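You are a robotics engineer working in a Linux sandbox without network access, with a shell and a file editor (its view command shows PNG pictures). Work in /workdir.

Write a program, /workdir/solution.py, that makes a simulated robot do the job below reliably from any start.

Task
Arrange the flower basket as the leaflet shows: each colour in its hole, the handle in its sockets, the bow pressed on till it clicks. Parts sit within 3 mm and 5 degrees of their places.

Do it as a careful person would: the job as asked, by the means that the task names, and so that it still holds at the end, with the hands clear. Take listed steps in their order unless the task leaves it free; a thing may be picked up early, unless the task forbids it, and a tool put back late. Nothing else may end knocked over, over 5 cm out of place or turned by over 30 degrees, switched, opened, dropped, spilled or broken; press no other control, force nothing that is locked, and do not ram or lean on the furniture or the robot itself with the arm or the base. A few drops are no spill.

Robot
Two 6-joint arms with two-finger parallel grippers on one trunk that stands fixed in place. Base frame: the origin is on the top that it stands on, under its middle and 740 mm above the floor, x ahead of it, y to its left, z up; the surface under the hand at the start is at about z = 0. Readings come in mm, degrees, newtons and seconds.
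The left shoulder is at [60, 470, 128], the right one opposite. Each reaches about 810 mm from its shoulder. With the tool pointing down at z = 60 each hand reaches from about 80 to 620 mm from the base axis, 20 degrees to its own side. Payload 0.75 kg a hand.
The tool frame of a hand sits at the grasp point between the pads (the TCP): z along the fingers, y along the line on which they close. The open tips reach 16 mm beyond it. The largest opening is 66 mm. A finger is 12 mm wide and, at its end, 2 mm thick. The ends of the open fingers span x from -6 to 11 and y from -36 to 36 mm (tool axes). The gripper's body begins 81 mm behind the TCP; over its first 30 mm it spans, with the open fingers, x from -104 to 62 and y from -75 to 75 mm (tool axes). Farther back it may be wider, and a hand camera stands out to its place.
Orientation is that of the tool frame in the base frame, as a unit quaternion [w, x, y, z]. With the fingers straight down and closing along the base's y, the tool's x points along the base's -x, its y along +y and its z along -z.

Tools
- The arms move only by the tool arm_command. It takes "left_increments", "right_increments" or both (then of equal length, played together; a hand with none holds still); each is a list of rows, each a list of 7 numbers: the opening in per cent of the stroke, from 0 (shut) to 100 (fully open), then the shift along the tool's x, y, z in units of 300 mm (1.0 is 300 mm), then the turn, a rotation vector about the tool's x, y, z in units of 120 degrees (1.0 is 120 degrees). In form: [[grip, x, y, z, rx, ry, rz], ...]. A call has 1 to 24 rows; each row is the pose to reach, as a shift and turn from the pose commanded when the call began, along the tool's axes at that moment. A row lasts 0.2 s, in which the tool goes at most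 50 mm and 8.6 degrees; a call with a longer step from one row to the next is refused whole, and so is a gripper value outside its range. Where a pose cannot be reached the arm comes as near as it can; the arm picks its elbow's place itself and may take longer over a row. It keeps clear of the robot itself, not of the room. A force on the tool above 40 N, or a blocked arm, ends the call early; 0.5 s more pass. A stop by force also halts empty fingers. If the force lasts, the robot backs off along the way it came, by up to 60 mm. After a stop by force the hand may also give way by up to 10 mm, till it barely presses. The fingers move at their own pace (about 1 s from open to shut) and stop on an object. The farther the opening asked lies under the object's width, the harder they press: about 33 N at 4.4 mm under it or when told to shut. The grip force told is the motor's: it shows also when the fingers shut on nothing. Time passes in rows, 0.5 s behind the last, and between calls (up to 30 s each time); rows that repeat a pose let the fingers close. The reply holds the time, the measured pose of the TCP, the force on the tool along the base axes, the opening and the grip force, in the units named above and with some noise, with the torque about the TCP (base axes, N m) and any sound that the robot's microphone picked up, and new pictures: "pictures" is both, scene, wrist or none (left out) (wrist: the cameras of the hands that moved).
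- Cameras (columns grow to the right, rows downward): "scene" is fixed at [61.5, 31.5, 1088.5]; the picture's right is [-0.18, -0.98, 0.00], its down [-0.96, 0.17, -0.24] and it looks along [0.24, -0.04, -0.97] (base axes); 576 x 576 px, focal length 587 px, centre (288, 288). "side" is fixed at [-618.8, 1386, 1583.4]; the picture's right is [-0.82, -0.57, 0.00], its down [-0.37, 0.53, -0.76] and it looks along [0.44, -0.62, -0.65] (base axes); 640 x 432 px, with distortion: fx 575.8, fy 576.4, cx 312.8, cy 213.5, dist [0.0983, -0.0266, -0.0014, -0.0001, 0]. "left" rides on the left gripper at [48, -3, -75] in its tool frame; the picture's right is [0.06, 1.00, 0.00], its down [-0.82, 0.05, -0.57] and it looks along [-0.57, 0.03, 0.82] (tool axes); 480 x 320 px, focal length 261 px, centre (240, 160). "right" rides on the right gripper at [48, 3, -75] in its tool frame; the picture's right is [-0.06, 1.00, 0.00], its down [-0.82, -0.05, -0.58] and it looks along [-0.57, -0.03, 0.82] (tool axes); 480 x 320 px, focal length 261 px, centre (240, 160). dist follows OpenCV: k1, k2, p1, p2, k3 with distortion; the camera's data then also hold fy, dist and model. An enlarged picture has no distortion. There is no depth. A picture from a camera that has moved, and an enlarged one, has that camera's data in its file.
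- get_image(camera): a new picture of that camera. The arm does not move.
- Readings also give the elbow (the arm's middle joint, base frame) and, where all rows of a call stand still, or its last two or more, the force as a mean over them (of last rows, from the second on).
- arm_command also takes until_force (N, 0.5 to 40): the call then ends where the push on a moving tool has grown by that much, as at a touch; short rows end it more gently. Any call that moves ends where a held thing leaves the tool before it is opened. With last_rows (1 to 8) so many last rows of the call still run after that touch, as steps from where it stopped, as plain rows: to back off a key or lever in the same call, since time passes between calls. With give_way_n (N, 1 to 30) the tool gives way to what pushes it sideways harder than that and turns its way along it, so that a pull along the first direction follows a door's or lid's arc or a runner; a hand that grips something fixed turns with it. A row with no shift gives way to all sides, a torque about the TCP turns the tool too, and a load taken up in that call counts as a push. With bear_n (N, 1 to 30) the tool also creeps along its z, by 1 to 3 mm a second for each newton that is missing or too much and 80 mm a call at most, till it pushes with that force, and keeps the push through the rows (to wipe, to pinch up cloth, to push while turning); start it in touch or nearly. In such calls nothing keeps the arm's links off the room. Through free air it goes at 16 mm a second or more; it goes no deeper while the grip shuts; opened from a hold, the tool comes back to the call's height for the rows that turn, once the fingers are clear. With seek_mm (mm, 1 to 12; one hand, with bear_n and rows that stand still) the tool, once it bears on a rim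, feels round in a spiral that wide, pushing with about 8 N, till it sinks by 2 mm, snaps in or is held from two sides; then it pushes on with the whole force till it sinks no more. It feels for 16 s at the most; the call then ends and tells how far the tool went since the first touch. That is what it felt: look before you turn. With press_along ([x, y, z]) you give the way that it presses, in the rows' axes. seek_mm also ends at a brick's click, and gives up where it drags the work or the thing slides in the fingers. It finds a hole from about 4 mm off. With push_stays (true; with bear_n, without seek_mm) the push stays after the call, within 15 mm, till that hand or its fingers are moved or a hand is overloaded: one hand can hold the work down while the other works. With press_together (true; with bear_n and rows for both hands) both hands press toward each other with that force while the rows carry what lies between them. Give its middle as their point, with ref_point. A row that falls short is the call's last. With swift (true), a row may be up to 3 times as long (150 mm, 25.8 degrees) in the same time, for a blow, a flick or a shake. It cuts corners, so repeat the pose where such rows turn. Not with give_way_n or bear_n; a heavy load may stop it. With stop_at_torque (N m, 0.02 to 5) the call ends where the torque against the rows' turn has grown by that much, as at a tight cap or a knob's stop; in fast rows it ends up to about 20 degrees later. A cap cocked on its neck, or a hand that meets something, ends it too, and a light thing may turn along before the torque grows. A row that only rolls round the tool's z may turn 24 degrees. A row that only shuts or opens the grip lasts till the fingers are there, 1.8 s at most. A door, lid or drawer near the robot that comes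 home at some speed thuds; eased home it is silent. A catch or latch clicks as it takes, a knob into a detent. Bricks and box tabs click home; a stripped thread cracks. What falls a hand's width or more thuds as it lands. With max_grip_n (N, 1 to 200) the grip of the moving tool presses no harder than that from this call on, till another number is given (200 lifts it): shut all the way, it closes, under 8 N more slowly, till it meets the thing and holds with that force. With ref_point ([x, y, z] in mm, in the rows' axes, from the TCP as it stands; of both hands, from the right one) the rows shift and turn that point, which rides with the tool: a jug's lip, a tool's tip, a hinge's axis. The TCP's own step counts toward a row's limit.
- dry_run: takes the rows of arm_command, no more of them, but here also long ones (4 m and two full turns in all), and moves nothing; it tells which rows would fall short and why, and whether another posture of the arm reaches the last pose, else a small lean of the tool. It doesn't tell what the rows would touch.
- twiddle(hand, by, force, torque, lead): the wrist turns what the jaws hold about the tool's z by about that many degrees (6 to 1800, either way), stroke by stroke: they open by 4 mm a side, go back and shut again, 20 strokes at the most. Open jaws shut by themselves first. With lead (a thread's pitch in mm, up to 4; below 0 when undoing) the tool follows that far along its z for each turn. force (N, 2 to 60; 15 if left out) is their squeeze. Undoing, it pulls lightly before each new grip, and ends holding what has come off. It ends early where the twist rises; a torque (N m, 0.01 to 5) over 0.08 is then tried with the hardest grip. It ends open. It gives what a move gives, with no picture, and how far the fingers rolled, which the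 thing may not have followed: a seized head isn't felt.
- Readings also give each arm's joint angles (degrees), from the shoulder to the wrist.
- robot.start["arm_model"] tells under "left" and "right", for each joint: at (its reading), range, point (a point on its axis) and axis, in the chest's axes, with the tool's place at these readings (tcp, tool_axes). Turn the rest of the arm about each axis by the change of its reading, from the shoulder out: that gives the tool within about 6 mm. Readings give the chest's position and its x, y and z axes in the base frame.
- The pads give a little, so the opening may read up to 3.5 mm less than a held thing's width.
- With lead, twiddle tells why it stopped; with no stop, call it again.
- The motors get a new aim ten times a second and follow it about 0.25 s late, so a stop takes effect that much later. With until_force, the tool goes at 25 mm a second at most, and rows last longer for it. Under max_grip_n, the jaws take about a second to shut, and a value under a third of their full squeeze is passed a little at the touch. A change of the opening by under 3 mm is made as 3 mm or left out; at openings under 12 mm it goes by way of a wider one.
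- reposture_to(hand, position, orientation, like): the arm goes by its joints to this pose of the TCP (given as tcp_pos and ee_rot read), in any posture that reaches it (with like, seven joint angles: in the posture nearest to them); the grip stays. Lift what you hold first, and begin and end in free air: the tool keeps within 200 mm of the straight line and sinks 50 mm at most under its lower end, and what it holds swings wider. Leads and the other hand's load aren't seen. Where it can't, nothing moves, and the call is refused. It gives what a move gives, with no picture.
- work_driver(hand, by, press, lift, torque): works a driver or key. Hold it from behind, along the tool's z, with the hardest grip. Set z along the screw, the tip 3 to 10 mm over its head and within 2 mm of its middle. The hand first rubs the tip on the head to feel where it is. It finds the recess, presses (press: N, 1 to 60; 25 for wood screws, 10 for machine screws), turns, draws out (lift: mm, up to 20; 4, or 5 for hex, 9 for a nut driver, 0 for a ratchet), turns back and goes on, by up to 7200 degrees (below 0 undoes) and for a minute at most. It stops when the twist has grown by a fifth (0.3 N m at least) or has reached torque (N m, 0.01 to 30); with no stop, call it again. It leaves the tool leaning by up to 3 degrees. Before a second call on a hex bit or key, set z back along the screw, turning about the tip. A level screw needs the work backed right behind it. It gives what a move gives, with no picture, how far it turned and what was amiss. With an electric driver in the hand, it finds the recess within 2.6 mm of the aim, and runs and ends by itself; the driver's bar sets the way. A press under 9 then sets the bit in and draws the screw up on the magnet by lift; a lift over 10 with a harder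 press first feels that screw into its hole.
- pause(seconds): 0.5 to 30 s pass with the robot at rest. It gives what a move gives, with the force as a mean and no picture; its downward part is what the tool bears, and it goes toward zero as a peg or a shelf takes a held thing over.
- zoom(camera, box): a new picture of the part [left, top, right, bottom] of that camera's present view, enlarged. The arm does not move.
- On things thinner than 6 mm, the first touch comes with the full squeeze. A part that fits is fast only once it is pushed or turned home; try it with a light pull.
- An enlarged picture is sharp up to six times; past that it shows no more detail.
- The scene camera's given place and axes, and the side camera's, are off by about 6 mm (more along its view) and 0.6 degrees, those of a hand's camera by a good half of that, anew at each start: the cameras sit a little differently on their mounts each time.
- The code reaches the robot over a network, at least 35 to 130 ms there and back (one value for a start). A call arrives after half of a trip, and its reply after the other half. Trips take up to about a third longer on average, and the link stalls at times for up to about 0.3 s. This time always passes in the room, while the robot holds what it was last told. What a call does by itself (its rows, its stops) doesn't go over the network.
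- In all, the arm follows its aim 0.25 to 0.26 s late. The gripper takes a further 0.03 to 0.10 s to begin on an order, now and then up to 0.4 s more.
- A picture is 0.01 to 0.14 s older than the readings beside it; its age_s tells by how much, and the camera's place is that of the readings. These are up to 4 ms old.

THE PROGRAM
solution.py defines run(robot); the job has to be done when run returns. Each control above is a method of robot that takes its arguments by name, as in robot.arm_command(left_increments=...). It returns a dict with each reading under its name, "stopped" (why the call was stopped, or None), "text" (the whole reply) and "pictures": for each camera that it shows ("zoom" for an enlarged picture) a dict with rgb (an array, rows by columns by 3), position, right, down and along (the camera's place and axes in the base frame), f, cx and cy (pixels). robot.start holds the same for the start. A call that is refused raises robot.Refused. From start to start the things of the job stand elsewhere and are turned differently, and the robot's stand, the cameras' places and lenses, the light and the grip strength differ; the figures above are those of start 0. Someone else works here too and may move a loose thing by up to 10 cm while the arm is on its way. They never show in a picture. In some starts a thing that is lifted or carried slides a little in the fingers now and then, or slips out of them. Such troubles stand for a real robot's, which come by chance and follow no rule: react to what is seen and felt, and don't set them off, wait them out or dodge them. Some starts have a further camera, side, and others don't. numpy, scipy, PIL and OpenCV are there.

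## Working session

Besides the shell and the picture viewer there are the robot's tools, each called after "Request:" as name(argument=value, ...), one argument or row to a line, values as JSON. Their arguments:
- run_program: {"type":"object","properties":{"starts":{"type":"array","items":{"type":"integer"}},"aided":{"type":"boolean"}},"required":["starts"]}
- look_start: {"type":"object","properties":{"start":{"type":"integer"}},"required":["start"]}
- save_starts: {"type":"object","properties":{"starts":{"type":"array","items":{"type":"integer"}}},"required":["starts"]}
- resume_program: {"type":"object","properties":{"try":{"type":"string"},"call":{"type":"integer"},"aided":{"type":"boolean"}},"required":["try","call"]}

Start 0 reads:
time_s: 0.0
left_tcp_pos: [350.1, 44.0, 227.1]
left_ee_rot: [-0.007, 0.003, 1.0, 0.009]
left_force: [0.6, -0.5, -0.6]
left_wrist_torque: [0.05, -0.02, -0.01]
left_grip_width: 66.0
left_gripper_force: 0.1
left_joint angles: [55.7, 40.8, 0.0, 27.5, 0.2, 113.0, 55.4]
left_elbow: [196.2, 270.9, 316.1]
right_tcp_pos: [342.6, -320.5, 230.3]
right_ee_rot: [-0.008, -0.002, 1.0, -0.005]
right_force: [0.1, -0.1, -0.7]
right_wrist_torque: [0.0, 0.01, -0.04]
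right_grip_width: 66.0
right_gripper_force: 0.1
right_joint angles: [28.0, -6.8, 0.0, 97.4, -0.1, 90.5, 27.8]
right_elbow: [81.0, -459.0, 432.8]
chest position: [-0.0, -0.1, 128.0]
chest axes: [[1.0, 0.0004, 0.0], [-0.0004, 1.0, 0.0], [0.0, 0.0, 1.0]]
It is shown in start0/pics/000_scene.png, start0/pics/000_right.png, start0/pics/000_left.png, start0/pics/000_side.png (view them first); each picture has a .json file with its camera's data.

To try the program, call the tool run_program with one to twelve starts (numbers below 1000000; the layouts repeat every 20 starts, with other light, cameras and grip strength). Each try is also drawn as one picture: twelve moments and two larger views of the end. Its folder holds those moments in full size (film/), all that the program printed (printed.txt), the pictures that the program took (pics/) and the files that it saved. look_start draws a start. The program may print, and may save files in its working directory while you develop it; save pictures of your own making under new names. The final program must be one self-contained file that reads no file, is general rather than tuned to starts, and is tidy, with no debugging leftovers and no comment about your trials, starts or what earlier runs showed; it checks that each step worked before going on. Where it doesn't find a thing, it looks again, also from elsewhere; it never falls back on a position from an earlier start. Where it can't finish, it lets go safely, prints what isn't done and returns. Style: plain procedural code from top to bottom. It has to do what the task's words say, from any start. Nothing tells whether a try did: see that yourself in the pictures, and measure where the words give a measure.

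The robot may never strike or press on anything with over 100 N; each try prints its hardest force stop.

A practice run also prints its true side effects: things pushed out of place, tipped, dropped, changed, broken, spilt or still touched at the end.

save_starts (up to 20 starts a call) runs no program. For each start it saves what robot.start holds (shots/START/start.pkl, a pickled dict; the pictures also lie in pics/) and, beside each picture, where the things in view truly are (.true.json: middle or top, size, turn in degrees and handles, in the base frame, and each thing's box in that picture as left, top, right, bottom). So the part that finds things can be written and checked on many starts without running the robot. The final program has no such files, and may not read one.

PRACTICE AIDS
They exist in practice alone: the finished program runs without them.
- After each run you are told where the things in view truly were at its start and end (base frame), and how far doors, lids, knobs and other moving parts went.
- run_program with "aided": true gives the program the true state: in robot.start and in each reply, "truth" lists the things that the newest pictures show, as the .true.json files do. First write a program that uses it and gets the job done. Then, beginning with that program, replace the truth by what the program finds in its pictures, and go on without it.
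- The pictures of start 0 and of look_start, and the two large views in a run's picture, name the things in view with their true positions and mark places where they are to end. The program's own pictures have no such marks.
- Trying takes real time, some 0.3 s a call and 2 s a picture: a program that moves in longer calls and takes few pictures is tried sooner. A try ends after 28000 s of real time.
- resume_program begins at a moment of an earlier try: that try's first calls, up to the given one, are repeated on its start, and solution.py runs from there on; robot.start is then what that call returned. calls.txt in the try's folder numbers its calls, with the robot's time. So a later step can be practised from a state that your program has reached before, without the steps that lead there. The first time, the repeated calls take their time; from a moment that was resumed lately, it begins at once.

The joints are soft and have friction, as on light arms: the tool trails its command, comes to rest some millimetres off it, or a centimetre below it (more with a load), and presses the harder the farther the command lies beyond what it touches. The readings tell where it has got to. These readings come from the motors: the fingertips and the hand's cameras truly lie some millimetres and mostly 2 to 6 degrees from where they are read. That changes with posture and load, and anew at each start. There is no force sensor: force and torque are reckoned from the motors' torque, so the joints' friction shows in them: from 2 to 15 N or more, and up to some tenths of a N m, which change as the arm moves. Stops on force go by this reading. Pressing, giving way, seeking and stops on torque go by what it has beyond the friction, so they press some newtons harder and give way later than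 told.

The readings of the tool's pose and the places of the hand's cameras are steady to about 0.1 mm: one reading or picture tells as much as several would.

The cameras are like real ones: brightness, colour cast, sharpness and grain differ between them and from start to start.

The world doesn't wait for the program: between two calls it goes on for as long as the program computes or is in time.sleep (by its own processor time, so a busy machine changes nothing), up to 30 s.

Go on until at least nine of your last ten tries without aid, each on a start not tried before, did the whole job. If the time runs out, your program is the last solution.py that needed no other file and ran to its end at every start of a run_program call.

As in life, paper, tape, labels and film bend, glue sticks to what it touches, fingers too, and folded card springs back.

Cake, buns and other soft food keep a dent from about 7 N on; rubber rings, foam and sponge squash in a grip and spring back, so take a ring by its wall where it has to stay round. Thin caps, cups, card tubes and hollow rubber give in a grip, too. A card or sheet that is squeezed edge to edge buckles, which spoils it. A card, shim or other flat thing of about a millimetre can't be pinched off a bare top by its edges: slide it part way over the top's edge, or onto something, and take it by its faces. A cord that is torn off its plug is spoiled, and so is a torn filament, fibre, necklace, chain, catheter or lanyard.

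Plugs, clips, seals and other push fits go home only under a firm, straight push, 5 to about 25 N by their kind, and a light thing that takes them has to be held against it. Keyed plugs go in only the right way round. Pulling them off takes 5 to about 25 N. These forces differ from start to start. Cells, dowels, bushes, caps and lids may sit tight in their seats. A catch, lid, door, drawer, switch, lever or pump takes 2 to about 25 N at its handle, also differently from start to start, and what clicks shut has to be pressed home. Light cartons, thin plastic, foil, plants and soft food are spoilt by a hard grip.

```bash
cd /workdir; ls -laR . | head -50; cat start0/pics/*.json; nproc; free -g; python3 -V
```

```text
.:
total 16
drwxr-xr-x  4 agent agent 4096 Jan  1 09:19 .
drwxr-xr-x 22 root  root  4096 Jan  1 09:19 ..
drwxr-xr-x  2 agent agent 4096 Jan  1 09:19 pics
drwxr-xr-x  3 agent agent 4096 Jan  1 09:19 start0

./pics:
total 8
drwxr-xr-x 2 agent agent 4096 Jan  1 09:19 .
drwxr-xr-x 4 agent agent 4096 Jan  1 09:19 ..

./start0:
total 12
drwxr-xr-x 3 agent agent 4096 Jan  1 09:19 .
drwxr-xr-x 4 agent agent 4096 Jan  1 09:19 ..
drwxr-xr-x 2 agent agent 4096 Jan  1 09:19 pics

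./start0/pics:
total 1328
drwxr-xr-x 2 agent agent   4096 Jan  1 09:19 .
drwxr-xr-x 3 agent agent   4096 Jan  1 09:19 ..
-rw-r--r-- 1 agent agent    194 Jan  1  1970 000_left.json
-rw-r--r-- 1 agent agent 236386 Jan  1  1970 000_left.png
-rw-r--r-- 1 agent agent    197 Jan  1  1970 000_right.json
-rw-r--r-- 1 agent agent 199871 Jan  1  1970 000_right.png
-rw-r--r-- 1 agent agent    195 Jan  1  1970 000_scene.json
-rw-r--r-- 1 agent agent 499063 Jan  1  1970 000_scene.png
-rw-r--r-- 1 agent agent    276 Jan  1  1970 000_side.json
-rw-r--r-- 1 agent agent 396110 Jan  1  1970 000_side.png
{"position": [303.1, 40.1, 301.8], "right": [-0.0551, 0.9984, 0.0178], "down": [0.8251, 0.0354, 0.5639], "along": [0.5623, 0.0458, -0.8257], "f": 260.9, "cx": 240.0, "cy": 160.0, "age_s": 0.116}{"position": [295.4, -317.1, 305.5], "right": [0.0559, 0.9983, -0.0115], "down": [0.8258, -0.0398, 0.5626], "along": [0.5612, -0.041, -0.8266], "f": 260.9, "cx": 240.0, "cy": 160.0, "age_s": 0.125}{"position": [61.5, 31.5, 1088.5], "right": [-0.1771, -0.9842, 0.0], "down": [-0.9555, 0.1719, -0.2396], "along": [0.2358, -0.0424, -0.9709], "f": 587.0, "cx": 288.0, "cy": 288.0, "age_s": 0.109}{"position": [-618.8, 1386.0, 1583.4], "right": [-0.8189, -0.574, 0.0], "down": [-0.372, 0.5307, -0.7616], "along": [0.4371, -0.6237, -0.648], "f": 575.8, "cx": 312.8, "cy": 213.5, "fy": 576.4, "dist": [0.0983, -0.0266, -0.0014, -0.0001, 0], "model": "radial", "age_s": 0.104}2
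               total        used        free      shared  buff/cache   available
Mem:               3           0           3           0           0           3
Swap:              0           0           0
Python 3.13.15
```

View /workdir/start0/pics/000_scene.png

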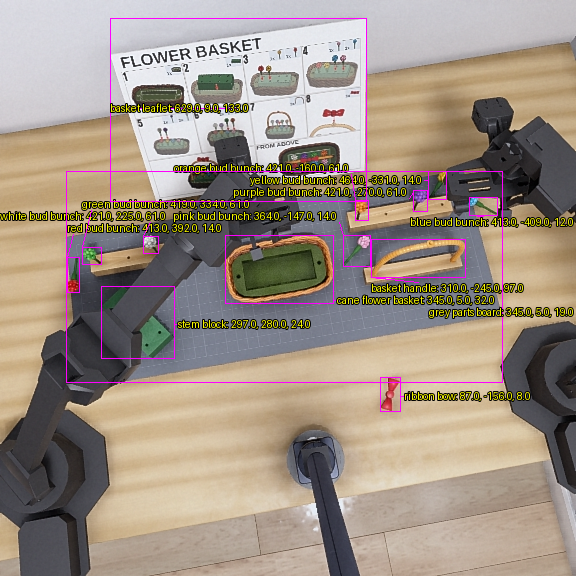

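View /workdir/start0/pics/000_right.png

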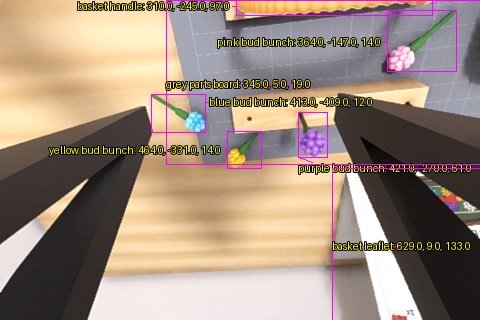

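View /workdir/start0/pics/000_left.png

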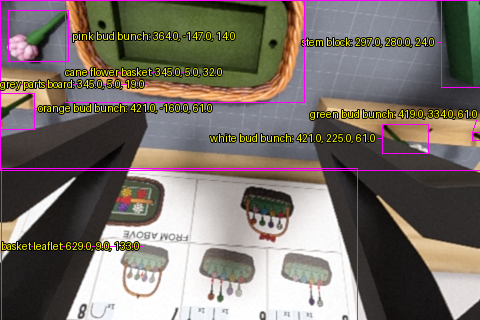

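View /workdir/start0/pics/000_side.png

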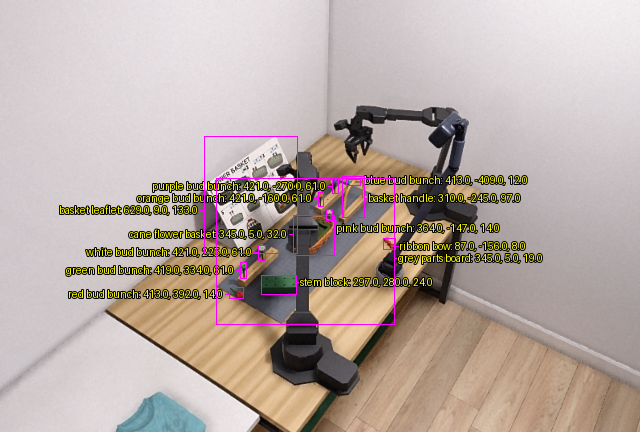

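Request:
save_starts(
  starts=[0,1,2,3,4,5,6,7,8,9,10,11,12,13,14,15,16,17,18,19],
)

```text
shots/0: start.pkl, pics/000_scene.true.json, pics/000_right.true.json, pics/000_left.true.json, pics/000_side.true.json
shots/1: start.pkl, pics/000_scene.true.json, pics/000_right.true.json, pics/000_left.true.json, pics/000_side.true.json
shots/2: start.pkl, pics/000_scene.true.json, pics/000_right.true.json, pics/000_left.true.json, pics/000_side.true.json
shots/3: start.pkl, pics/000_scene.true.json, pics/000_right.true.json, pics/000_left.true.json, pics/000_side.true.json
shots/4: start.pkl, pics/000_scene.true.json, pics/000_right.true.json, pics/000_left.true.json, pics/000_side.true.json
shots/5: start.pkl, pics/000_scene.true.json, pics/000_right.true.json, pics/000_left.true.json, pics/000_side.true.json
shots/6: start.pkl, pics/000_scene.true.json, pics/000_right.true.json, pics/000_left.true.json, pics/000_side.true.json
shots/7: start.pkl, pics/000_scene.true.json, pics/000_right.true.json, pics/000_left.true.json, pics/000_side.true.json
shots/8: start.pkl, pics/000_scene.true.json, pics/000_right.true.json, pics/000_left.true.json, pics/000_side.true.json
shots/9: start.pkl, pics/000_scene.true.json, pics/000_right.true.json, pics/000_left.true.json, pics/000_side.true.json
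shots/10: start.pkl, pics/000_scene.true.json, pics/000_right.true.json, pics/000_left.true.json, pics/000_side.true.json
shots/11: start.pkl, pics/000_scene.true.json, pics/000_right.true.json, pics/000_left.true.json, pics/000_side.true.json
shots/12: start.pkl, pics/000_scene.true.json, pics/000_right.true.json, pics/000_left.true.json, pics/000_side.true.json
shots/13: start.pkl, pics/000_scene.true.json, pics/000_right.true.json, pics/000_left.true.json, pics/000_side.true.json
shots/14: start.pkl, pics/000_scene.true.json, pics/000_right.true.json, pics/000_left.true.json, pics/000_side.true.json
shots/15: start.pkl, pics/000_scene.true.json, pics/000_right.true.json, pics/000_left.true.json, pics/000_side.true.json
shots/16: start.pkl, pics/000_scene.true.json, pics/000_right.true.json, pics/000_left.true.json, pics/000_side.true.json
shots/17: start.pkl, pics/000_scene.true.json, pics/000_right.true.json, pics/000_left.true.json, pics/000_side.true.json
shots/18: start.pkl, pics/000_scene.true.json, pics/000_right.true.json, pics/000_left.true.json, pics/000_side.true.json
shots/19: start.pkl, pics/000_scene.true.json, pics/000_right.true.json, pics/000_left.true.json, pics/000_side.true.json
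```

```bash
cd /workdir; ls shots/0 shots/0/pics; cat shots/0/pics/000_scene.true.json; echo; python3 -c "
import pickle
s=pickle.load(open('shots/0/start.pkl','rb'))
for k,v in s.items():
    if k=='pictures':
        for c,p in v.items(): print(c,{a:(b.shape if a=='rgb' else b) for a,b in p.items()})
    else: print(k,repr(v))
"; pip list 2>/dev/null
```

```text
shots/0:
pics
start.pkl

shots/0/pics:
000_left.json
000_left.png
000_left.true.json
000_right.json
000_right.png
000_right.true.json
000_scene.json
000_scene.png
000_scene.true.json
000_side.json
000_side.png
000_side.true.json
{"time_s": 0.0, "things": [{"name": "stem block", "centre": [297.0, 280.0, 24.0], "size": [130.0, 56.0, 36.0], "yaw": -144.0, "tilt": 0, "foot_top_z": [6.0, 42.0], "box": [101, 286, 174, 358]}, {"name": "red bud bunch", "centre": [413.0, 392.0, 14.0], "size": [24.0, 24.0, 74.0], "yaw": -99.0, "tilt": 80, "foot_top_z": [-4.0, 32.0], "box": [67, 257, 79, 292]}, {"name": "yellow bud bunch", "centre": [464.0, -331.0, 14.0], "size": [24.0, 24.0, 74.0], "yaw": 45.0, "tilt": 80, "foot_top_z": [-4.0, 32.0], "box": [428, 171, 446, 199]}, {"name": "blue bud bunch", "centre": [413.0, -409.0, 12.0], "size": [24.0, 24.0, 74.0], "yaw": 150.0, "tilt": 74, "foot_top_z": [-13.0, 36.0], "box": [469, 197, 497, 215]}, {"name": "pink bud bunch", "centre": [364.0, -147.0, 14.0], "size": [24.0, 24.0, 74.0], "yaw": 36.0, "tilt": 81, "foot_top_z": [-6.0, 34.0], "box": [343, 235, 370, 266]}, {"name": "white bud bunch", "centre": [421.0, 225.0, 61.0], "size": [24.0, 24.0, 102.0], "yaw": -90.0, "tilt": 1, "foot_top_z": [10.0, 112.0], "box": [143, 236, 158, 253]}, {"name": "purple bud bunch", "centre": [421.0, -270.0, 61.0], "size": [24.0, 24.0, 102.0], "yaw": -90.0, "tilt": 1, "foot_top_z": [10.0, 112.0], "box":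 [413, 190, 427, 211]}, {"name": "green bud bunch", "centre": [419.0, 334.0, 61.0], "size": [24.0, 24.0, 102.0], "yaw": -90.0, "tilt": 2, "foot_top_z": [10.0, 113.0], "box": [82, 247, 101, 264]}, {"name": "orange bud bunch", "centre": [421.0, -160.0, 61.0], "size": [24.0, 24.0, 102.0], "yaw": -90.0, "tilt": 1, "foot_top_z": [10.0, 112.0], "box": [355, 200, 368, 220]}, {"name": "basket handle", "centre": [310.0, -245.0, 97.0], "size": [163.0, 12.0, 172.0], "yaw": -90.0, "tilt": 0, "foot_top_z": [11.0, 183.0], "box": [371, 239, 465, 277]}, {"name": "ribbon bow", "centre": [87.0, -156.0, 8.0], "size": [57.0, 22.0, 16.0], "yaw": 153.0, "tilt": 0, "foot_top_z": [0.0, 16.0], "box": [380, 377, 400, 411]}, {"name": "cane flower basket", "centre": [345.0, 5.0, 32.0], "size": [194.0, 111.0, 51.0], "yaw": -90.0, "tilt": 0, "foot_top_z": [6.0, 57.0], "box": [225, 235, 333, 303]}, {"name": "grey parts board", "centre": [345.0, 5.0, 19.0], "size": [800.0, 300.0, 38.0], "yaw": -90.0, "tilt": 0, "foot_top_z": [0.0, 38.0], "box": [66, 171, 502, 382]}, {"name": "basket leaflet", "centre": [629.0, 9.0, 133.0], "size": [420.0, 193.0, 265.0], "yaw": -91.0, "tilt": 0, "foot_top_z": [0.0, 265.0], "box": [110, 18, 366, 201]}]}
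stopped None
text 'time_s: 0.0\nleft_tcp_pos: [350.1, 44.0, 227.1]\nleft_ee_rot: [-0.007, 0.003, 1.0, 0.009]\nleft_force: [0.6, -0.5, -0.6]\nleft_wrist_torque: [0.05, -0.02, -0.01]\nleft_grip_width: 66.0\nleft_gripper_force: 0.1\nleft_joint angles: [55.7, 40.8, 0.0, 27.5, 0.2, 113.0, 55.4]\nleft_elbow: [196.2, 270.9, 316.1]\nright_tcp_pos: [342.6, -320.5, 230.3]\nright_ee_rot: [-0.008, -0.002, 1.0, -0.005]\nright_force: [0.1, -0.1, -0.7]\nright_wrist_torque: [0.0, 0.01, -0.04]\nright_grip_width: 66.0\nright_gripper_force: 0.1\nright_joint angles: [28.0, -6.8, 0.0, 97.4, -0.1, 90.5, 27.8]\nright_elbow: [81.0, -459.0, 432.8]\nchest position: [-0.0, -0.1, 128.0]\nchest axes: [[1.0, 0.0004, 0.0], [-0.0004, 1.0, 0.0], [0.0, 0.0, 1.0]]'
time_s 0.0
left_tcp_pos [350.1, 44.0, 227.1]
left_ee_rot [-0.007, 0.003, 1.0, 0.009]
left_force [0.6, -0.5, -0.6]
left_wrist_torque [0.05, -0.02, -0.01]
left_grip_width 66.0
left_gripper_force 0.1
left_joint angles [55.7, 40.8, 0.0, 27.5, 0.2, 113.0, 55.4]
left_elbow [196.2, 270.9, 316.1]
right_tcp_pos [342.6, -320.5, 230.3]
right_ee_rot [-0.008, -0.002, 1.0, -0.005]
right_force [0.1, -0.1, -0.7]
right_wrist_torque [0.0, 0.01, -0.04]
right_grip_width 66.0
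right_gripper_force 0.1
right_joint angles [28.0, -6.8, 0.0, 97.4, -0.1, 90.5, 27.8]
right_elbow [81.0, -459.0, 432.8]
chest position [-0.0, -0.1, 128.0]
chest axes [[1.0, 0.0004, 0.0], [-0.0004, 1.0, 0.0], [0.0, 0.0, 1.0]]
scene {'position': array([  61.5,   31.5, 1088.5]), 'right': array([-0.1771, -0.9842,  0.    ]), 'down': array([-0.9555,  0.1719, -0.2396]), 'along': array([ 0.2358, -0.0424, -0.9709]), 'f': 587.0, 'cx': 288.0, 'cy': 288.0, 'age_s': 0.109, 'rgb': (576, 576, 3)}
right {'position': array([ 295.4, -317.1,  305.5]), 'right': array([ 0.0559,  0.9983, -0.0115]), 'down': array([ 0.8258, -0.0398,  0.5626]), 'along': array([ 0.5612, -0.041 , -0.8266]), 'f': 260.9, 'cx': 240.0, 'cy': 160.0, 'age_s': 0.125, 'rgb': (320, 480, 3)}
left {'position': array([303.1,  40.1, 301.8]), 'right': array([-0.0551,  0.9984,  0.0178]), 'down': array([0.8251, 0.0354, 0.5639]), 'along': array([ 0.5623,  0.0458, -0.8257]), 'f': 260.9, 'cx': 240.0, 'cy': 160.0, 'age_s': 0.116, 'rgb': (320, 480, 3)}
side {'position': array([-618.8, 1386. , 1583.4]), 'right': array([-0.8189, -0.574 ,  0.    ]), 'down': array([-0.372 ,  0.5307, -0.7616]), 'along': array([ 0.4371, -0.6237, -0.648 ]), 'f': 575.8, 'cx': 312.8, 'cy': 213.5, 'fy': 576.4, 'dist': array([ 0.0983, -0.0266, -0.0014, -0.0001,  0.    ]), 'model': 'radial', 'age_s': 0.104, 'rgb': (432, 640, 3)}
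arm_model {'left': {'at': [55.71, 40.85, 0.0, 27.45, 0.16, 113.01, 55.39], 'range': [[-175.0, 175.0], [-104.0, 70.0], [0.0, 0.0], [2.0, 178.0], [-175.0, 175.0], [-105.0, 126.0], [-175.0, 175.0]], 'point': [[60.0, 470.0, -48.0], [60.0, 470.0, 0.0], [60.0, 470.0, 0.0], [195.9, 270.7, 188.0], [300.6, 117.2, 262.0], [353.0, 40.4, 298.9], [351.4, 42.2, 194.2]], 'axis': [[0.0, 0.0, -1.0], [0.8262, 0.5634, 0.0], [0.0, 0.0, 0.0], [0.8262, 0.5634, 0.0], [-0.5235, 0.7676, -0.3697], [0.8268, 0.5626, -0.0026], [0.0151, -0.0174, 0.9997]], 'slides': [False, False, False, False, False, False, False], 'tcp': [350.1, 43.9, 99.2], 'tool_axes': [[-0.9999, 0.0057, 0.0144], [0.006, 0.9998, 0.0174], [-0.0143, 0.0174, -0.9997]]}, 'right': {'at': [27.95, -6.84, 0.0, 97.42, -0.07, 90.52, 27.76], 'range': [[-175.0, 175.0], [-104.0, 70.0], [0.0, 0.0], [2.0, 178.0], [-175.0, 175.0], [-105.0, 126.0], [-175.0, 175.0]], 'point': [[60.0, -470.0, -48.0], [60.0, -470.0, 0.0], [60.0, -470.0, 0.0], [80.7, -459.0, 305.0], [257.3, -365.3, 303.0], [345.7, -318.4, 302.0], [344.0, -319.5, 197.2]], 'axis': [[0.0, 0.0, 1.0], [-0.4687, 0.8834, 0.0], [0.0, 0.0, 0.0], [-0.4687, 0.8834, 0.0], [0.8833, 0.4687, -0.0101], [-0.4687, 0.8833, -0.0013], [-0.0163, -0.0101, -0.9998]], 'slides': [False, False, False, False, False, False, False], 'tcp': [342.5, -320.5, 102.3], 'tool_axes': [[-0.9999, -0.0024, 0.0156], [-0.0026, 0.9999, -0.0101], [-0.0155, -0.0101, -0.9998]]}}
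```

```bash
cd /workdir; python3 -c "
import json,pickle
from PIL import Image
for s in range(20):
    t=json.load(open(f'shots/{s}/pics/000_scene.true.json'))
    st=pickle.load(open(f'shots/{s}/start.pkl','rb'))
    print('==',s,list(st['pictures']), st['left_tcp_pos'],st['right_tcp_pos'],st['arm_model']['left']['point'][1],st['arm_model']['right']['point'][1],st['chest position'], st['pictures']['scene']['position'],st['pictures']['scene']['f'],st['pictures']['scene']['rgb'].shape, st['pictures']['left']['f'],st['pictures']['left']['rgb'].shape, 'dist' in st['pictures']['scene'],'dist' in st['pictures']['left'])
    for x in t['things']: print('  ',x['name'],x['centre'],x['size'],x['yaw'],x['tilt'],x['foot_top_z'])
for k in range(5):
    W=Image.new('RGB',(1152,1152))
    for i in range(4):
        im=Image.open(f'shots/{k*4+i}/pics/000_scene.png')
        W.paste(im,((i%2)*576,(i//2)*576))
    W.save(f'pics/m{k}.png')
" > all.txt; grep == all.txt; head -60 all.txt; which gcc g++ cc; python3 -c "import cv2,scipy,numpy;print(cv2.__version__,scipy.__version__,numpy.__version__)"; python3 -c "import torch"; python3 -c "import sklearn";python3 -c "import matplotlib"
```

```text
== 0 ['scene', 'right', 'left', 'side'] [350.1, 44.0, 227.1] [342.6, -320.5, 230.3] [60.0, 470.0, 0.0] [60.0, -470.0, 0.0] [-0.0, -0.1, 128.0] [  61.5   31.5 1088.5] 587.0 (576, 576, 3) 260.9 (320, 480, 3) False False
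== 1 ['scene', 'right', 'left', 'side'] [278.9, 75.2, 275.1] [360.0, -211.0, 229.1] [60.0, 470.0, 0.0] [60.0, -470.0, 0.0] [0.1, -0.0, 128.0] [ 274.3 -146.1 1436.7] 782.3 (576, 576, 3) 260.9 (320, 480, 3) False False
== 2 ['scene', 'right', 'left', 'side'] [287.2, 17.4, 227.3] [283.5, -211.6, 284.4] [60.0, 470.0, 0.0] [60.0, -470.0, 0.0] [0.0, -0.1, 127.9] [ 350.  -158.7 1086.4] 515.4 (576, 576, 3) 260.9 (320, 480, 3) False False
== 3 ['scene', 'right', 'left', 'side'] [280.2, 71.4, 280.9] [340.5, -241.7, 229.5] [60.0, 470.0, 0.0] [60.0, -470.0, 0.0] [-0.1, 0.2, 128.1] [ 306.5 -253.3 1401.9] 750.8 (576, 576, 3) 260.9 (320, 480, 3) False False
== 4 ['scene', 'right', 'left', 'side'] [345.1, 71.1, 227.3] [303.6, -288.3, 320.2] [60.0, 470.0, 0.0] [60.0, -470.0, 0.0] [0.1, -0.1, 127.9] [ -74.2  -60.4 1008.7] 507.0 (576, 576, 3) 260.9 (320, 480, 3) False False
== 5 ['scene', 'right', 'left', 'side'] [348.9, 45.4, 227.2] [343.4, -237.6, 253.0] [60.0, 470.0, 0.0] [60.0, -470.0, 0.0] [-0.1, 0.0, 128.0] [ 386.2  130.9 1138.4] 557.3 (576, 576, 3) 260.9 (320, 480, 3) False False
== 6 ['scene', 'right', 'left', 'side'] [347.6, 58.8, 226.8] [333.9, -251.3, 274.2] [60.0, 470.0, 0.0] [60.0, -470.0, 0.0] [0.2, 0.0, 128.2] [-78.1  -8.2 661.8] 264.5 (576, 576, 3) 260.9 (320, 480, 3) False False
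== 7 ['scene', 'right', 'left', 'side'] [395.8, 471.8, 292.9] [306.7, -284.6, 299.8] [60.0, 470.0, 0.0] [60.0, -470.0, 0.0] [0.0, 0.1, 128.1] [ 481.3   35.4 1122.8] 517.5 (576, 576, 3) 260.9 (320, 480, 3) False False
== 8 ['scene', 'right', 'left', 'side'] [344.8, 72.6, 227.4] [302.9, -181.9, 262.8] [60.0, 470.0, 0.0] [60.0, -470.0, 0.0] [0.1, 0.2, 128.1] [ 493.1  195.8 1079.5] 513.7 (576, 576, 3) 260.9 (320, 480, 3) False False
== 9 ['scene', 'right', 'left', 'side'] [350.4, 35.5, 230.1] [353.0, -223.4, 229.6] [60.0, 470.0, 0.0] [60.0, -470.0, 0.0] [0.1, 0.0, 128.0] [551.4 216.6 975.1] 499.2 (576, 576, 3) 260.9 (320, 480, 3) False False
== 10 ['scene', 'right', 'left', 'side'] [350.1, 41.2, 227.0] [356.2, -217.2, 229.0] [60.0, 470.0, 0.0] [60.0, -470.0, 0.0] [-0.0, 0.0, 128.0] [ -73.  -117.3 1020.2] 585.2 (576, 576, 3) 260.9 (320, 480, 3) False False
== 11 ['scene', 'right', 'left', 'side'] [350.0, 42.9, 226.9] [363.3, -297.3, 230.2] [60.0, 470.0, 0.0] [60.0, -470.0, 0.0] [0.0, -0.0, 127.6] [ 416.5   21.4 1061.2] 549.4 (576, 576, 3) 260.9 (320, 480, 3) False False
== 12 ['scene', 'right', 'left', 'side'] [287.1, 11.8, 226.6] [289.7, -202.7, 310.3] [60.0, 470.0, 0.0] [60.0, -470.0, 0.0] [-0.0, 0.1, 128.0] [ 463.7  112.  1025.1] 475.7 (576, 576, 3) 260.9 (320, 480, 3) False False
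== 13 ['scene', 'right', 'left', 'side'] [349.7, 44.3, 227.4] [304.9, -287.4, 315.1] [60.0, 470.0, 0.0] [60.0, -470.0, 0.0] [-0.2, 0.1, 128.0] [ 263.3  321.4 1439.6] 700.9 (576, 576, 3) 260.9 (320, 480, 3) False False
== 14 ['scene', 'right', 'left', 'side'] [339.7, 93.4, 227.5] [285.7, -208.9, 310.9] [60.0, 470.0, 0.0] [60.0, -470.0, 0.0] [0.1, 0.1, 127.9] [ 528.4  -85.3 1054.1] 542.4 (576, 576, 3) 260.9 (320, 480, 3) False False
== 15 ['scene', 'right', 'left', 'side'] [335.1, 109.7, 228.4] [294.0, -196.5, 276.1] [60.0, 470.0, 0.0] [60.0, -470.0, 0.0] [0.1, 0.2, 127.9] [ 574.    89.3 1409.2] 771.3 (576, 576, 3) 260.9 (320, 480, 3) False False
== 16 ['scene', 'right', 'left', 'side'] [396.1, 471.1, 286.7] [263.0, -386.8, 293.9] [60.0, 470.0, 0.0] [60.0, -470.0, 0.0] [0.1, 0.0, 127.9] [  13.4   42.9 1141.6] 479.8 (576, 576, 3) 260.9 (320, 480, 3) False False
== 17 ['scene', 'right', 'left', 'side'] [342.3, 84.6, 227.8] [349.8, -228.1, 229.6] [60.0, 470.0, 0.0] [60.0, -470.0, 0.0] [-0.1, 0.0, 127.9] [ 581.1   83.7 1045. ] 507.0 (576, 576, 3) 260.9 (320, 480, 3) False False
== 18 ['scene', 'right', 'left', 'side'] [350.4, 40.1, 227.5] [360.2, -296.0, 229.7] [60.0, 470.0, 0.0] [60.0, -470.0, 0.0] [-0.0, -0.1, 128.1] [ 596.2 -162.  1033.9] 589.9 (576, 576, 3) 260.9 (320, 480, 3) False False
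== 19 ['scene', 'right', 'left', 'side'] [396.1, 468.9, 293.1] [284.9, -306.8, 300.0] [60.0, 470.0, 0.0] [60.0, -470.0, 0.0] [0.1, 0.1, 127.8] [ 227.2  116.5 1141.7] 522.2 (576, 576, 3) 260.9 (320, 480, 3) False False
== 0 ['scene', 'right', 'left', 'side'] [350.1, 44.0, 227.1] [342.6, -320.5, 230.3] [60.0, 470.0, 0.0] [60.0, -470.0, 0.0] [-0.0, -0.1, 128.0] [  61.5   31.5 1088.5] 587.0 (576, 576, 3) 260.9 (320, 480, 3) False False
   stem block [297.0, 280.0, 24.0] [130.0, 56.0, 36.0] -144.0 0 [6.0, 42.0]
   red bud bunch [413.0, 392.0, 14.0] [24.0, 24.0, 74.0] -99.0 80 [-4.0, 32.0]
   yellow bud bunch [464.0, -331.0, 14.0] [24.0, 24.0, 74.0] 45.0 80 [-4.0, 32.0]
   blue bud bunch [413.0, -409.0, 12.0] [24.0, 24.0, 74.0] 150.0 74 [-13.0, 36.0]
   pink bud bunch [364.0, -147.0, 14.0] [24.0, 24.0, 74.0] 36.0 81 [-6.0, 34.0]
   white bud bunch [421.0, 225.0, 61.0] [24.0, 24.0, 102.0] -90.0 1 [10.0, 112.0]
   purple bud bunch [421.0, -270.0, 61.0] [24.0, 24.0, 102.0] -90.0 1 [10.0, 112.0]
   green bud bunch [419.0, 334.0, 61.0] [24.0, 24.0, 102.0] -90.0 2 [10.0, 113.0]
   orange bud bunch [421.0, -160.0, 61.0] [24.0, 24.0, 102.0] -90.0 1 [10.0, 112.0]
   basket handle [310.0, -245.0, 97.0] [163.0, 12.0, 172.0] -90.0 0 [11.0, 183.0]
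   ribbon bow [87.0, -156.0, 8.0] [57.0, 22.0, 16.0] 153.0 0 [0.0, 16.0]
   cane flower basket [345.0, 5.0, 32.0] [194.0, 111.0, 51.0] -90.0 0 [6.0, 57.0]
   grey parts board [345.0, 5.0, 19.0] [800.0, 300.0, 38.0] -90.0 0 [0.0, 38.0]
   basket leaflet [629.0, 9.0, 133.0] [420.0, 193.0, 265.0] -91.0 0 [0.0, 265.0]
== 1 ['scene', 'right', 'left', 'side'] [278.9, 75.2, 275.1] [360.0, -211.0, 229.1] [60.0, 470.0, 0.0] [60.0, -470.0, 0.0] [0.1, -0.0, 128.0] [ 274.3 -146.1 1436.7] 782.3 (576, 576, 3) 260.9 (320, 480, 3) False False
   stem block [302.0, 318.0, 24.0] [130.0, 56.0, 36.0] 151.0 0 [6.0, 42.0]
   red bud bunch [478.0, 331.0, 13.0] [24.0, 24.0, 74.0] 87.0 77 [-10.0, 35.0]
   yellow bud bunch [386.0, -316.0, 14.0] [24.0, 24.0, 74.0] -11.0 80 [-4.0, 32.0]
   blue bud bunch [444.0, -363.0, 14.0] [24.0, 24.0, 74.0] -75.0 80 [-4.0, 32.0]
   pink bud bunch [463.0, 191.0, 14.0] [24.0, 24.0, 74.0] 137.0 81 [-6.0, 34.0]
   white bud bunch [421.0, 225.0, 61.0] [24.0, 24.0, 102.0] -90.0 1 [10.0, 112.0]
   purple bud bunch [421.0, -270.0, 61.0] [24.0, 24.0, 102.0] -90.0 1 [10.0, 112.0]
   green bud bunch [419.0, 334.0, 61.0] [24.0, 24.0, 102.0] -90.0 2 [10.0, 112.0]
   orange bud bunch [421.0, -160.0, 61.0] [24.0, 24.0, 102.0] -90.0 1 [10.0, 112.0]
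   basket handle [310.0, -245.0, 97.0] [163.0, 12.0, 172.0] -90.0 0 [11.0, 183.0]
   ribbon bow [251.0, -274.0, 14.0] [57.0, 22.0, 16.0] 46.0 0 [6.0, 22.0]
   cane flower basket [345.0, 5.0, 32.0] [194.0, 111.0, 51.0] -90.0 0 [6.0, 57.0]
   grey parts board [345.0, 5.0, 19.0] [800.0, 300.0, 38.0] -90.0 0 [0.0, 38.0]
   basket leaflet [622.0, 24.0, 133.0] [420.0, 193.0, 265.0] -88.0 0 [0.0, 265.0]
== 2 ['scene', 'right', 'left', 'side'] [287.2, 17.4, 227.3] [283.5, -211.6, 284.4] [60.0, 470.0, 0.0] [60.0, -470.0, 0.0] [0.0, -0.1, 127.9] [ 350.  -158.7 1086.4] 515.4 (576, 576, 3) 260.9 (320, 480, 3) False False
   stem block [236.0, 267.0, 24.0] [130.0, 56.0, 36.0] -79.0 0 [6.0, 42.0]
   red bud bunch [426.0, 270.0, 14.0] [24.0, 24.0, 74.0] 144.0 81 [-6.0, 34.0]
   yellow bud bunch [409.0, -386.0, 12.0] [24.0, 24.0, 74.0] -133.0 76 [-11.0, 35.0]
   blue bud bunch [425.0, -241.0, 16.0] [24.0, 24.0, 74.0] 131.0 87 [0.0, 33.0]
   pink bud bunch [421.0, -35.0, 14.0] [24.0, 24.0, 74.0] -144.0 81 [-6.0, 34.0]
   white bud bunch [371.0, 225.0, 61.0] [24.0, 24.0, 102.0] -90.0 1 [10.0, 112.0]
   purple bud bunch [371.0, -270.0, 61.0] [24.0, 24.0, 102.0] -90.0 1 [10.0, 112.0]
   green bud bunch [369.0, 334.0, 61.0] [24.0, 24.0, 102.0] -90.0 2 [10.0, 113.0]
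   orange bud bunch [371.0, -160.0, 61.0] [24.0, 24.0, 102.0] -90.0 1 [10.0, 112.0]
   basket handle [260.0, -245.0, 97.0] [163.0, 12.0, 172.0] -90.0 0 [11.0, 183.0]
   ribbon bow [58.0, -174.0, 8.0] [57.0, 22.0, 16.0] 161.0 0 [0.0, 16.0]
   cane flower basket [295.0, 5.0, 32.0] [194.0, 111.0, 51.0] -90.0 0 [6.0, 57.0]
   grey parts board [295.0, 5.0, 19.0] [800.0, 300.0, 38.0] -90.0 0 [0.0, 38.0]
   basket leaflet [581.0, 38.0, 133.0] [420.0, 193.0, 265.0] -91.0 0 [0.0, 265.0]
== 3 ['scene', 'right', 'left', 'side'] [280.2, 71.4, 280.9] [340.5, -241.7, 229.5] [60.0, 470.0, 0.0] [60.0, -470.0, 0.0] [-0.1, 0.2, 128.1] [ 306.5 -253.3 1401.9] 750.8 (576, 576, 3) 260.9 (320, 480, 3) False False
   stem block [292.0, 291.0, 24.0] [130.0, 56.0, 36.0] 4.0 0 [6.0, 42.0]
   red bud bunch [499.0, 228.0, 12.0] [24.0, 24.0, 74.0] -118.0 74 [-10.0, 34.0]
   yellow bud bunch [345.0, -400.0, 12.0] [24.0, 24.0, 74.0] 148.0 74 [-15.0, 38.0]
   blue bud bunch [345.0, -328.0, 14.0] [24.0, 24.0, 74.0] -179.0 81 [-6.0, 34.0]
   pink bud bunch [435.0, 118.0, 14.0] [24.0, 24.0, 74.0] -105.0 81 [-6.0, 34.0]
   white bud bunch [421.0, 225.0, 61.0] [24.0, 24.0, 102.0] -90.0 1 [10.0, 112.0]
   purple bud bunch [421.0, -270.0, 61.0] [24.0, 24.0, 102.0] -90.0 1 [10.0, 112.0]
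   green bud bunch [419.0, 334.0, 61.0] [24.0, 24.0, 102.0] -90.0 2 [10.0, 112.0]
   orange bud bunch [421.0, -160.0, 61.0] [24.0, 24.0, 102.0] -90.0 1 [10.0, 112.0]
   basket handle [310.0, -245.0, 97.0] [163.0, 12.0, 172.0] -90.0 0 [11.0, 183.0]
   ribbon bow [260.0, -204.0, 14.0] [57.0, 22.0, 16.0] -163.0 0 [6.0, 22.0]
   cane flower basket [345.0, 5.0, 32.0] [194.0, 111.0, 51.0] -90.0 0 [6.0, 57.0]
   grey parts board [345.0, 5.0, 19.0] [800.0, 300.0, 38.0] -90.0 0 [0.0, 38.0]
   basket leaflet [614.0, -103.0, 133.0] [420.0, 193.0, 265.0] -89.0 0 [0.0, 265.0]
4.12.0 1.16.1 2.3.5which: no gcc in (/usr/local/sbin:/usr/local/bin:/usr/sbin:/usr/bin:/sbin:/bin)
which: no g++ in (/usr/local/sbin:/usr/local/bin:/usr/sbin:/usr/bin:/sbin:/bin)
which: no cc in (/usr/local/sbin:/usr/local/bin:/usr/sbin:/usr/bin:/sbin:/bin)
Traceback (most recent call last):
  File "<string>", line 1, in <module>
    import torch
ModuleNotFoundError: No module named 'torch'
Traceback (most recent call last):
  File "<string>", line 1, in <module>
    import sklearn
ModuleNotFoundError: No module named 'sklearn'
Traceback (most recent call last):
  File "<string>", line 1, in <module>
    import matplotlib
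ModuleNotFoundError: No module named 'matplotlib'
```

View /workdir/pics/m0.png

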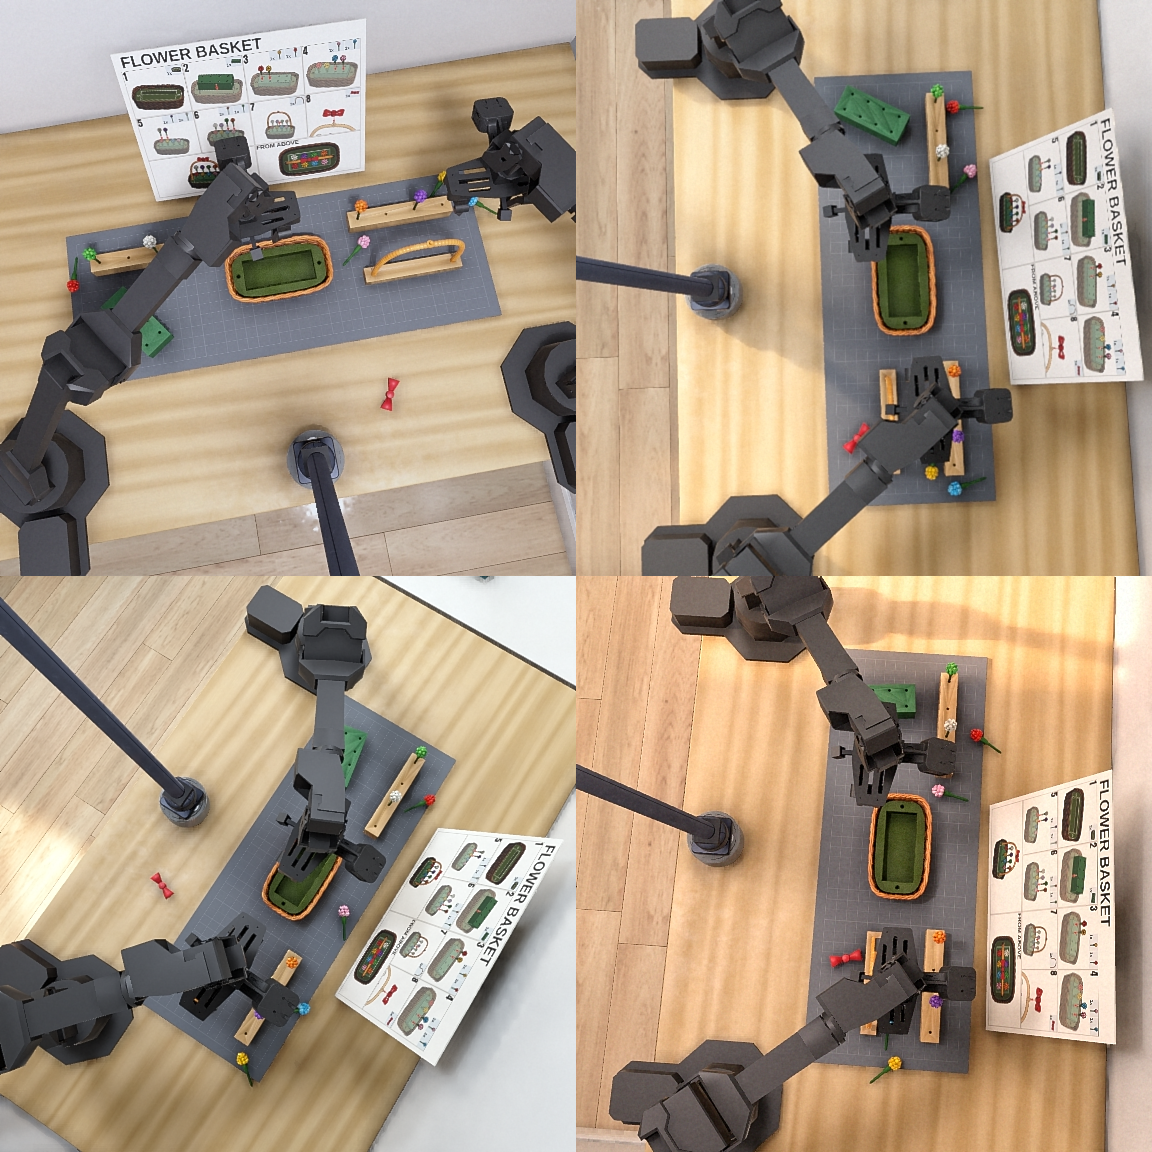

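```bash
cd /workdir; python3 -c "
import json,pickle
names={}
for s in range(20):
    T={}
    for c in ['side','left','right','scene']:
        for x in json.load(open(f'shots/{s}/pics/000_{c}.true.json'))['things']: T[x['name']]=x
    for n,x in T.items(): names.setdefault(n,{})[s]=x
for n,d in names.items():
    print(n, set(tuple(x['size']) for x in d.values()))
    print('  ',' '.join('%d:(%d,%d,%d|%d|%d)'%(s,*x['centre'],x['yaw'],x['tilt']) for s,x in d.items()))
"
```

```text
stem block {(130.0, 56.0, 36.0)}
   0:(297,280,24|-144|0) 1:(302,318,24|151|0) 2:(236,267,24|-79|0) 3:(292,291,24|4|0) 4:(277,338,24|160|0) 5:(276,278,24|142|0) 6:(307,267,24|20|0) 7:(277,265,24|103|0) 8:(319,329,24|-176|0) 9:(299,301,24|-101|0) 10:(290,251,24|111|0) 11:(296,286,24|38|0) 12:(262,320,24|-170|0) 13:(282,334,24|-122|0) 14:(300,312,24|-131|0) 15:(317,351,24|36|0) 16:(278,133,24|98|0) 17:(285,348,24|-176|0) 18:(280,300,24|164|0) 19:(282,169,24|89|0)
red bud bunch {(24.0, 24.0, 74.0)}
   0:(413,392,14|-99|80) 1:(478,331,13|87|77) 2:(426,270,14|144|81) 3:(499,228,12|-118|74) 4:(319,237,14|-79|80) 5:(453,404,12|-19|74) 6:(481,186,14|34|81) 7:(383,261,14|-174|80) 8:(477,397,12|-20|74) 9:(483,331,11|102|88) 10:(371,298,14|178|80) 11:(471,315,16|65|87) 12:(229,139,14|9|80) 13:(302,179,14|161|80) 14:(401,393,11|177|88) 15:(305,221,14|134|80) 16:(303,316,14|-64|80) 17:(299,182,14|-68|80) 18:(472,322,14|-139|80) 19:(522,323,10|-14|87)
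yellow bud bunch {(24.0, 24.0, 74.0)}
   0:(464,-331,14|45|80) 1:(386,-316,14|-11|80) 2:(409,-386,12|-133|76) 3:(345,-400,12|148|74) 4:(360,-291,14|-29|80) 5:(357,-305,14|119|81) 6:(484,-322,11|90|87) 7:(464,-381,14|-94|81) 8:(492,-323,12|-28|74) 9:(502,-218,12|-140|74) 10:(488,-219,12|-102|74) 11:(457,-321,14|-15|80) 12:(342,-370,14|90|80) 13:(459,-398,10|24|87) 14:(340,-354,14|-81|80) 15:(440,-273,40|148|148) 16:(454,-425,13|145|79) 17:(465,-369,14|-169|79) 18:(470,-366,14|-15|81) 19:(349,-396,14|143|81)
blue bud bunch {(24.0, 24.0, 74.0)}
   0:(413,-409,12|150|74) 1:(444,-363,14|-75|80) 2:(425,-241,16|131|87) 3:(345,-328,14|-179|81) 4:(364,-362,14|38|81) 5:(497,-358,12|-44|74) 6:(387,-446,12|131|74) 7:(389,-375,13|-150|79) 8:(549,-266,8|-26|81) 9:(367,-283,14|-60|81) 10:(435,-394,12|-144|74) 11:(486,-240,11|63|88) 12:(308,-280,14|20|81) 13:(298,-369,14|92|80) 14:(499,-259,10|145|87) 15:(392,-365,14|-160|81) 16:(464,-307,14|153|80) 17:(401,-403,12|-151|74) 18:(457,-215,14|7|81) 19:(373,-443,14|-167|80)
pink bud bunch {(24.0, 24.0, 74.0)}
   0:(364,-147,14|36|81) 1:(463,191,14|137|81) 2:(421,-35,14|-144|81) 3:(435,118,14|-105|81) 4:(432,-60,14|27|80) 5:(459,115,14|-51|81) 6:(450,80,14|-78|81) 7:(382,-101,16|-96|87) 8:(501,113,12|-78|74) 9:(471,59,14|-24|80) 10:(379,187,14|-11|81) 11:(497,28,12|-156|74) 12:(450,55,12|-28|74) 13:(483,53,11|99|88) 14:(435,121,14|-96|81) 15:(417,25,39|-74|143) 16:(334,-175,14|-87|80) 17:(492,150,11|75|88) 18:(412,132,14|94|81) 19:(462,-75,14|-32|81)
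white bud bunch {(24.0, 24.0, 102.0)}
   0:(421,225,61|-90|1) 1:(421,225,61|-90|1) 2:(371,225,61|-90|1) 3:(421,225,61|-90|1) 4:(421,225,61|-90|1) 5:(421,225,61|-90|1) 6:(421,175,61|-90|1) 7:(421,225,61|-90|1) 8:(421,225,61|-90|1) 9:(421,225,61|-90|1) 10:(421,225,61|-90|1) 11:(421,225,61|-90|1) 12:(371,225,61|-90|1) 13:(421,225,61|-90|1) 14:(421,225,61|-90|1) 15:(421,225,61|-90|1) 16:(421,175,61|-90|1) 17:(421,225,61|-90|1) 18:(421,225,61|-90|1) 19:(421,125,61|-90|1)
purple bud bunch {(24.0, 24.0, 102.0)}
   0:(421,-270,61|-90|1) 1:(421,-270,61|-90|1) 2:(371,-270,61|-90|1) 3:(421,-270,61|-90|1) 4:(421,-270,61|-90|1) 5:(421,-270,61|-90|1) 6:(421,-320,61|-90|1) 7:(421,-270,61|-90|1) 8:(421,-270,61|-90|1) 9:(421,-270,61|-90|1) 10:(421,-270,61|-90|1) 11:(421,-270,61|-90|1) 12:(371,-270,61|-90|1) 13:(421,-270,61|-90|1) 14:(421,-270,61|-90|1) 15:(419,-269,61|-90|1) 16:(421,-320,61|-90|1) 17:(421,-270,61|-90|1) 18:(421,-270,61|-90|1) 19:(421,-370,61|-90|1)
green bud bunch {(24.0, 24.0, 102.0)}
   0:(419,334,61|-90|2) 1:(419,334,61|-90|2) 2:(369,334,61|-90|2) 3:(419,334,61|-90|2) 4:(419,334,61|-90|2) 5:(419,334,61|-90|2) 6:(419,284,61|-90|2) 7:(419,334,61|-90|2) 8:(419,334,61|-90|2) 9:(419,334,61|-90|2) 10:(419,334,61|-90|2) 11:(419,334,61|-90|2) 12:(369,334,61|-90|2) 13:(419,334,61|-90|2) 14:(419,334,61|-90|2) 15:(419,334,61|-90|2) 16:(419,284,61|-90|2) 17:(419,334,61|-90|2) 18:(419,334,61|-90|2) 19:(419,234,61|-90|2)
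orange bud bunch {(24.0, 24.0, 102.0)}
   0:(421,-160,61|-90|1) 1:(421,-160,61|-90|1) 2:(371,-160,61|-90|1) 3:(421,-160,61|-90|1) 4:(421,-160,61|-90|1) 5:(421,-160,61|-90|1) 6:(421,-210,61|-90|1) 7:(421,-160,61|-90|1) 8:(421,-160,61|-90|1) 9:(421,-160,61|-90|1) 10:(421,-160,61|-90|1) 11:(421,-160,61|-90|1) 12:(371,-160,61|-90|1) 13:(421,-160,61|-90|1) 14:(421,-160,61|-90|1) 15:(421,-160,61|-90|1) 16:(421,-210,61|-90|1) 17:(421,-160,61|-90|1) 18:(421,-160,61|-90|1) 19:(421,-260,61|-90|1)
basket handle {(163.0, 12.0, 172.0)}
   0:(310,-245,97|-90|0) 1:(310,-245,97|-90|0) 2:(260,-245,97|-90|0) 3:(310,-245,97|-90|0) 4:(310,-245,97|-90|0) 5:(310,-245,97|-90|0) 6:(310,-295,97|-90|0) 7:(310,-245,97|-90|0) 8:(310,-245,97|-90|0) 9:(310,-245,97|-90|0) 10:(310,-245,97|-90|0) 11:(310,-245,97|-90|0) 12:(260,-245,97|-90|0) 13:(310,-245,97|-90|0) 14:(310,-245,97|-90|0) 15:(310,-245,97|-90|0) 16:(310,-295,97|-90|0) 17:(310,-245,97|-90|0) 18:(310,-245,97|-90|0) 19:(310,-345,97|-90|0)
ribbon bow {(57.0, 22.0, 16.0)}
   0:(87,-156,8|153|0) 1:(251,-274,14|46|0) 2:(58,-174,8|161|0) 3:(260,-204,14|-163|0) 4:(225,-227,14|148|0) 5:(97,-146,8|-106|0) 6:(180,-267,10|-110|14) 7:(151,-243,8|-116|0) 8:(202,-229,14|177|0) 9:(248,-234,14|101|0) 10:(199,-237,14|-162|0) 11:(227,-282,14|158|0) 12:(107,-168,8|56|0) 13:(234,-278,14|110|0) 14:(241,-222,14|-156|0) 15:(185,-183,11|63|20) 16:(237,-321,14|149|0) 17:(243,-265,14|54|0) 18:(136,-177,8|-20|0) 19:(224,-388,14|-146|0)
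cane flower basket {(194.0, 111.0, 51.0)}
   0:(345,5,32|-90|0) 1:(345,5,32|-90|0) 2:(295,5,32|-90|0) 3:(345,5,32|-90|0) 4:(345,5,32|-90|0) 5:(345,5,32|-90|0) 6:(345,-45,32|-90|0) 7:(345,5,32|-90|0) 8:(345,5,32|-90|0) 9:(345,5,32|-90|0) 10:(345,5,32|-90|0) 11:(345,5,32|-90|0) 12:(295,5,32|-90|0) 13:(345,5,32|-90|0) 14:(345,5,32|-90|0) 15:(345,5,32|-90|0) 16:(345,-45,32|-90|0) 17:(345,5,32|-90|0) 18:(345,5,32|-90|0) 19:(345,-95,32|-90|0)
grey parts board {(800.0, 300.0, 38.0)}
   0:(345,5,19|-90|0) 1:(345,5,19|-90|0) 2:(295,5,19|-90|0) 3:(345,5,19|-90|0) 4:(345,5,19|-90|0) 5:(345,5,19|-90|0) 6:(345,-45,19|-90|0) 7:(345,5,19|-90|0) 8:(345,5,19|-90|0) 9:(345,5,19|-90|0) 10:(345,5,19|-90|0) 11:(345,5,19|-90|0) 12:(295,5,19|-90|0) 13:(345,5,19|-90|0) 14:(345,5,19|-90|0) 15:(345,5,19|-90|0) 16:(345,-45,19|-90|0) 17:(345,5,19|-90|0) 18:(345,5,19|-90|0) 19:(345,-95,19|-90|0)
basket leaflet {(420.0, 193.0, 265.0)}
   0:(629,9,133|-91|0) 1:(622,24,133|-88|0) 2:(581,38,133|-91|0) 3:(614,-103,133|-89|0) 4:(620,-12,133|-90|0) 5:(620,10,133|-93|0) 6:(630,-45,133|-90|0) 8:(630,5,133|-90|0) 9:(628,-11,133|-91|0) 10:(630,5,133|-90|0) 11:(630,5,133|-90|0) 12:(580,5,133|-90|0) 13:(630,5,133|-90|0) 14:(608,18,133|-90|0) 15:(630,5,133|-90|0) 17:(630,5,133|-90|0) 18:(618,49,133|-91|0)
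```

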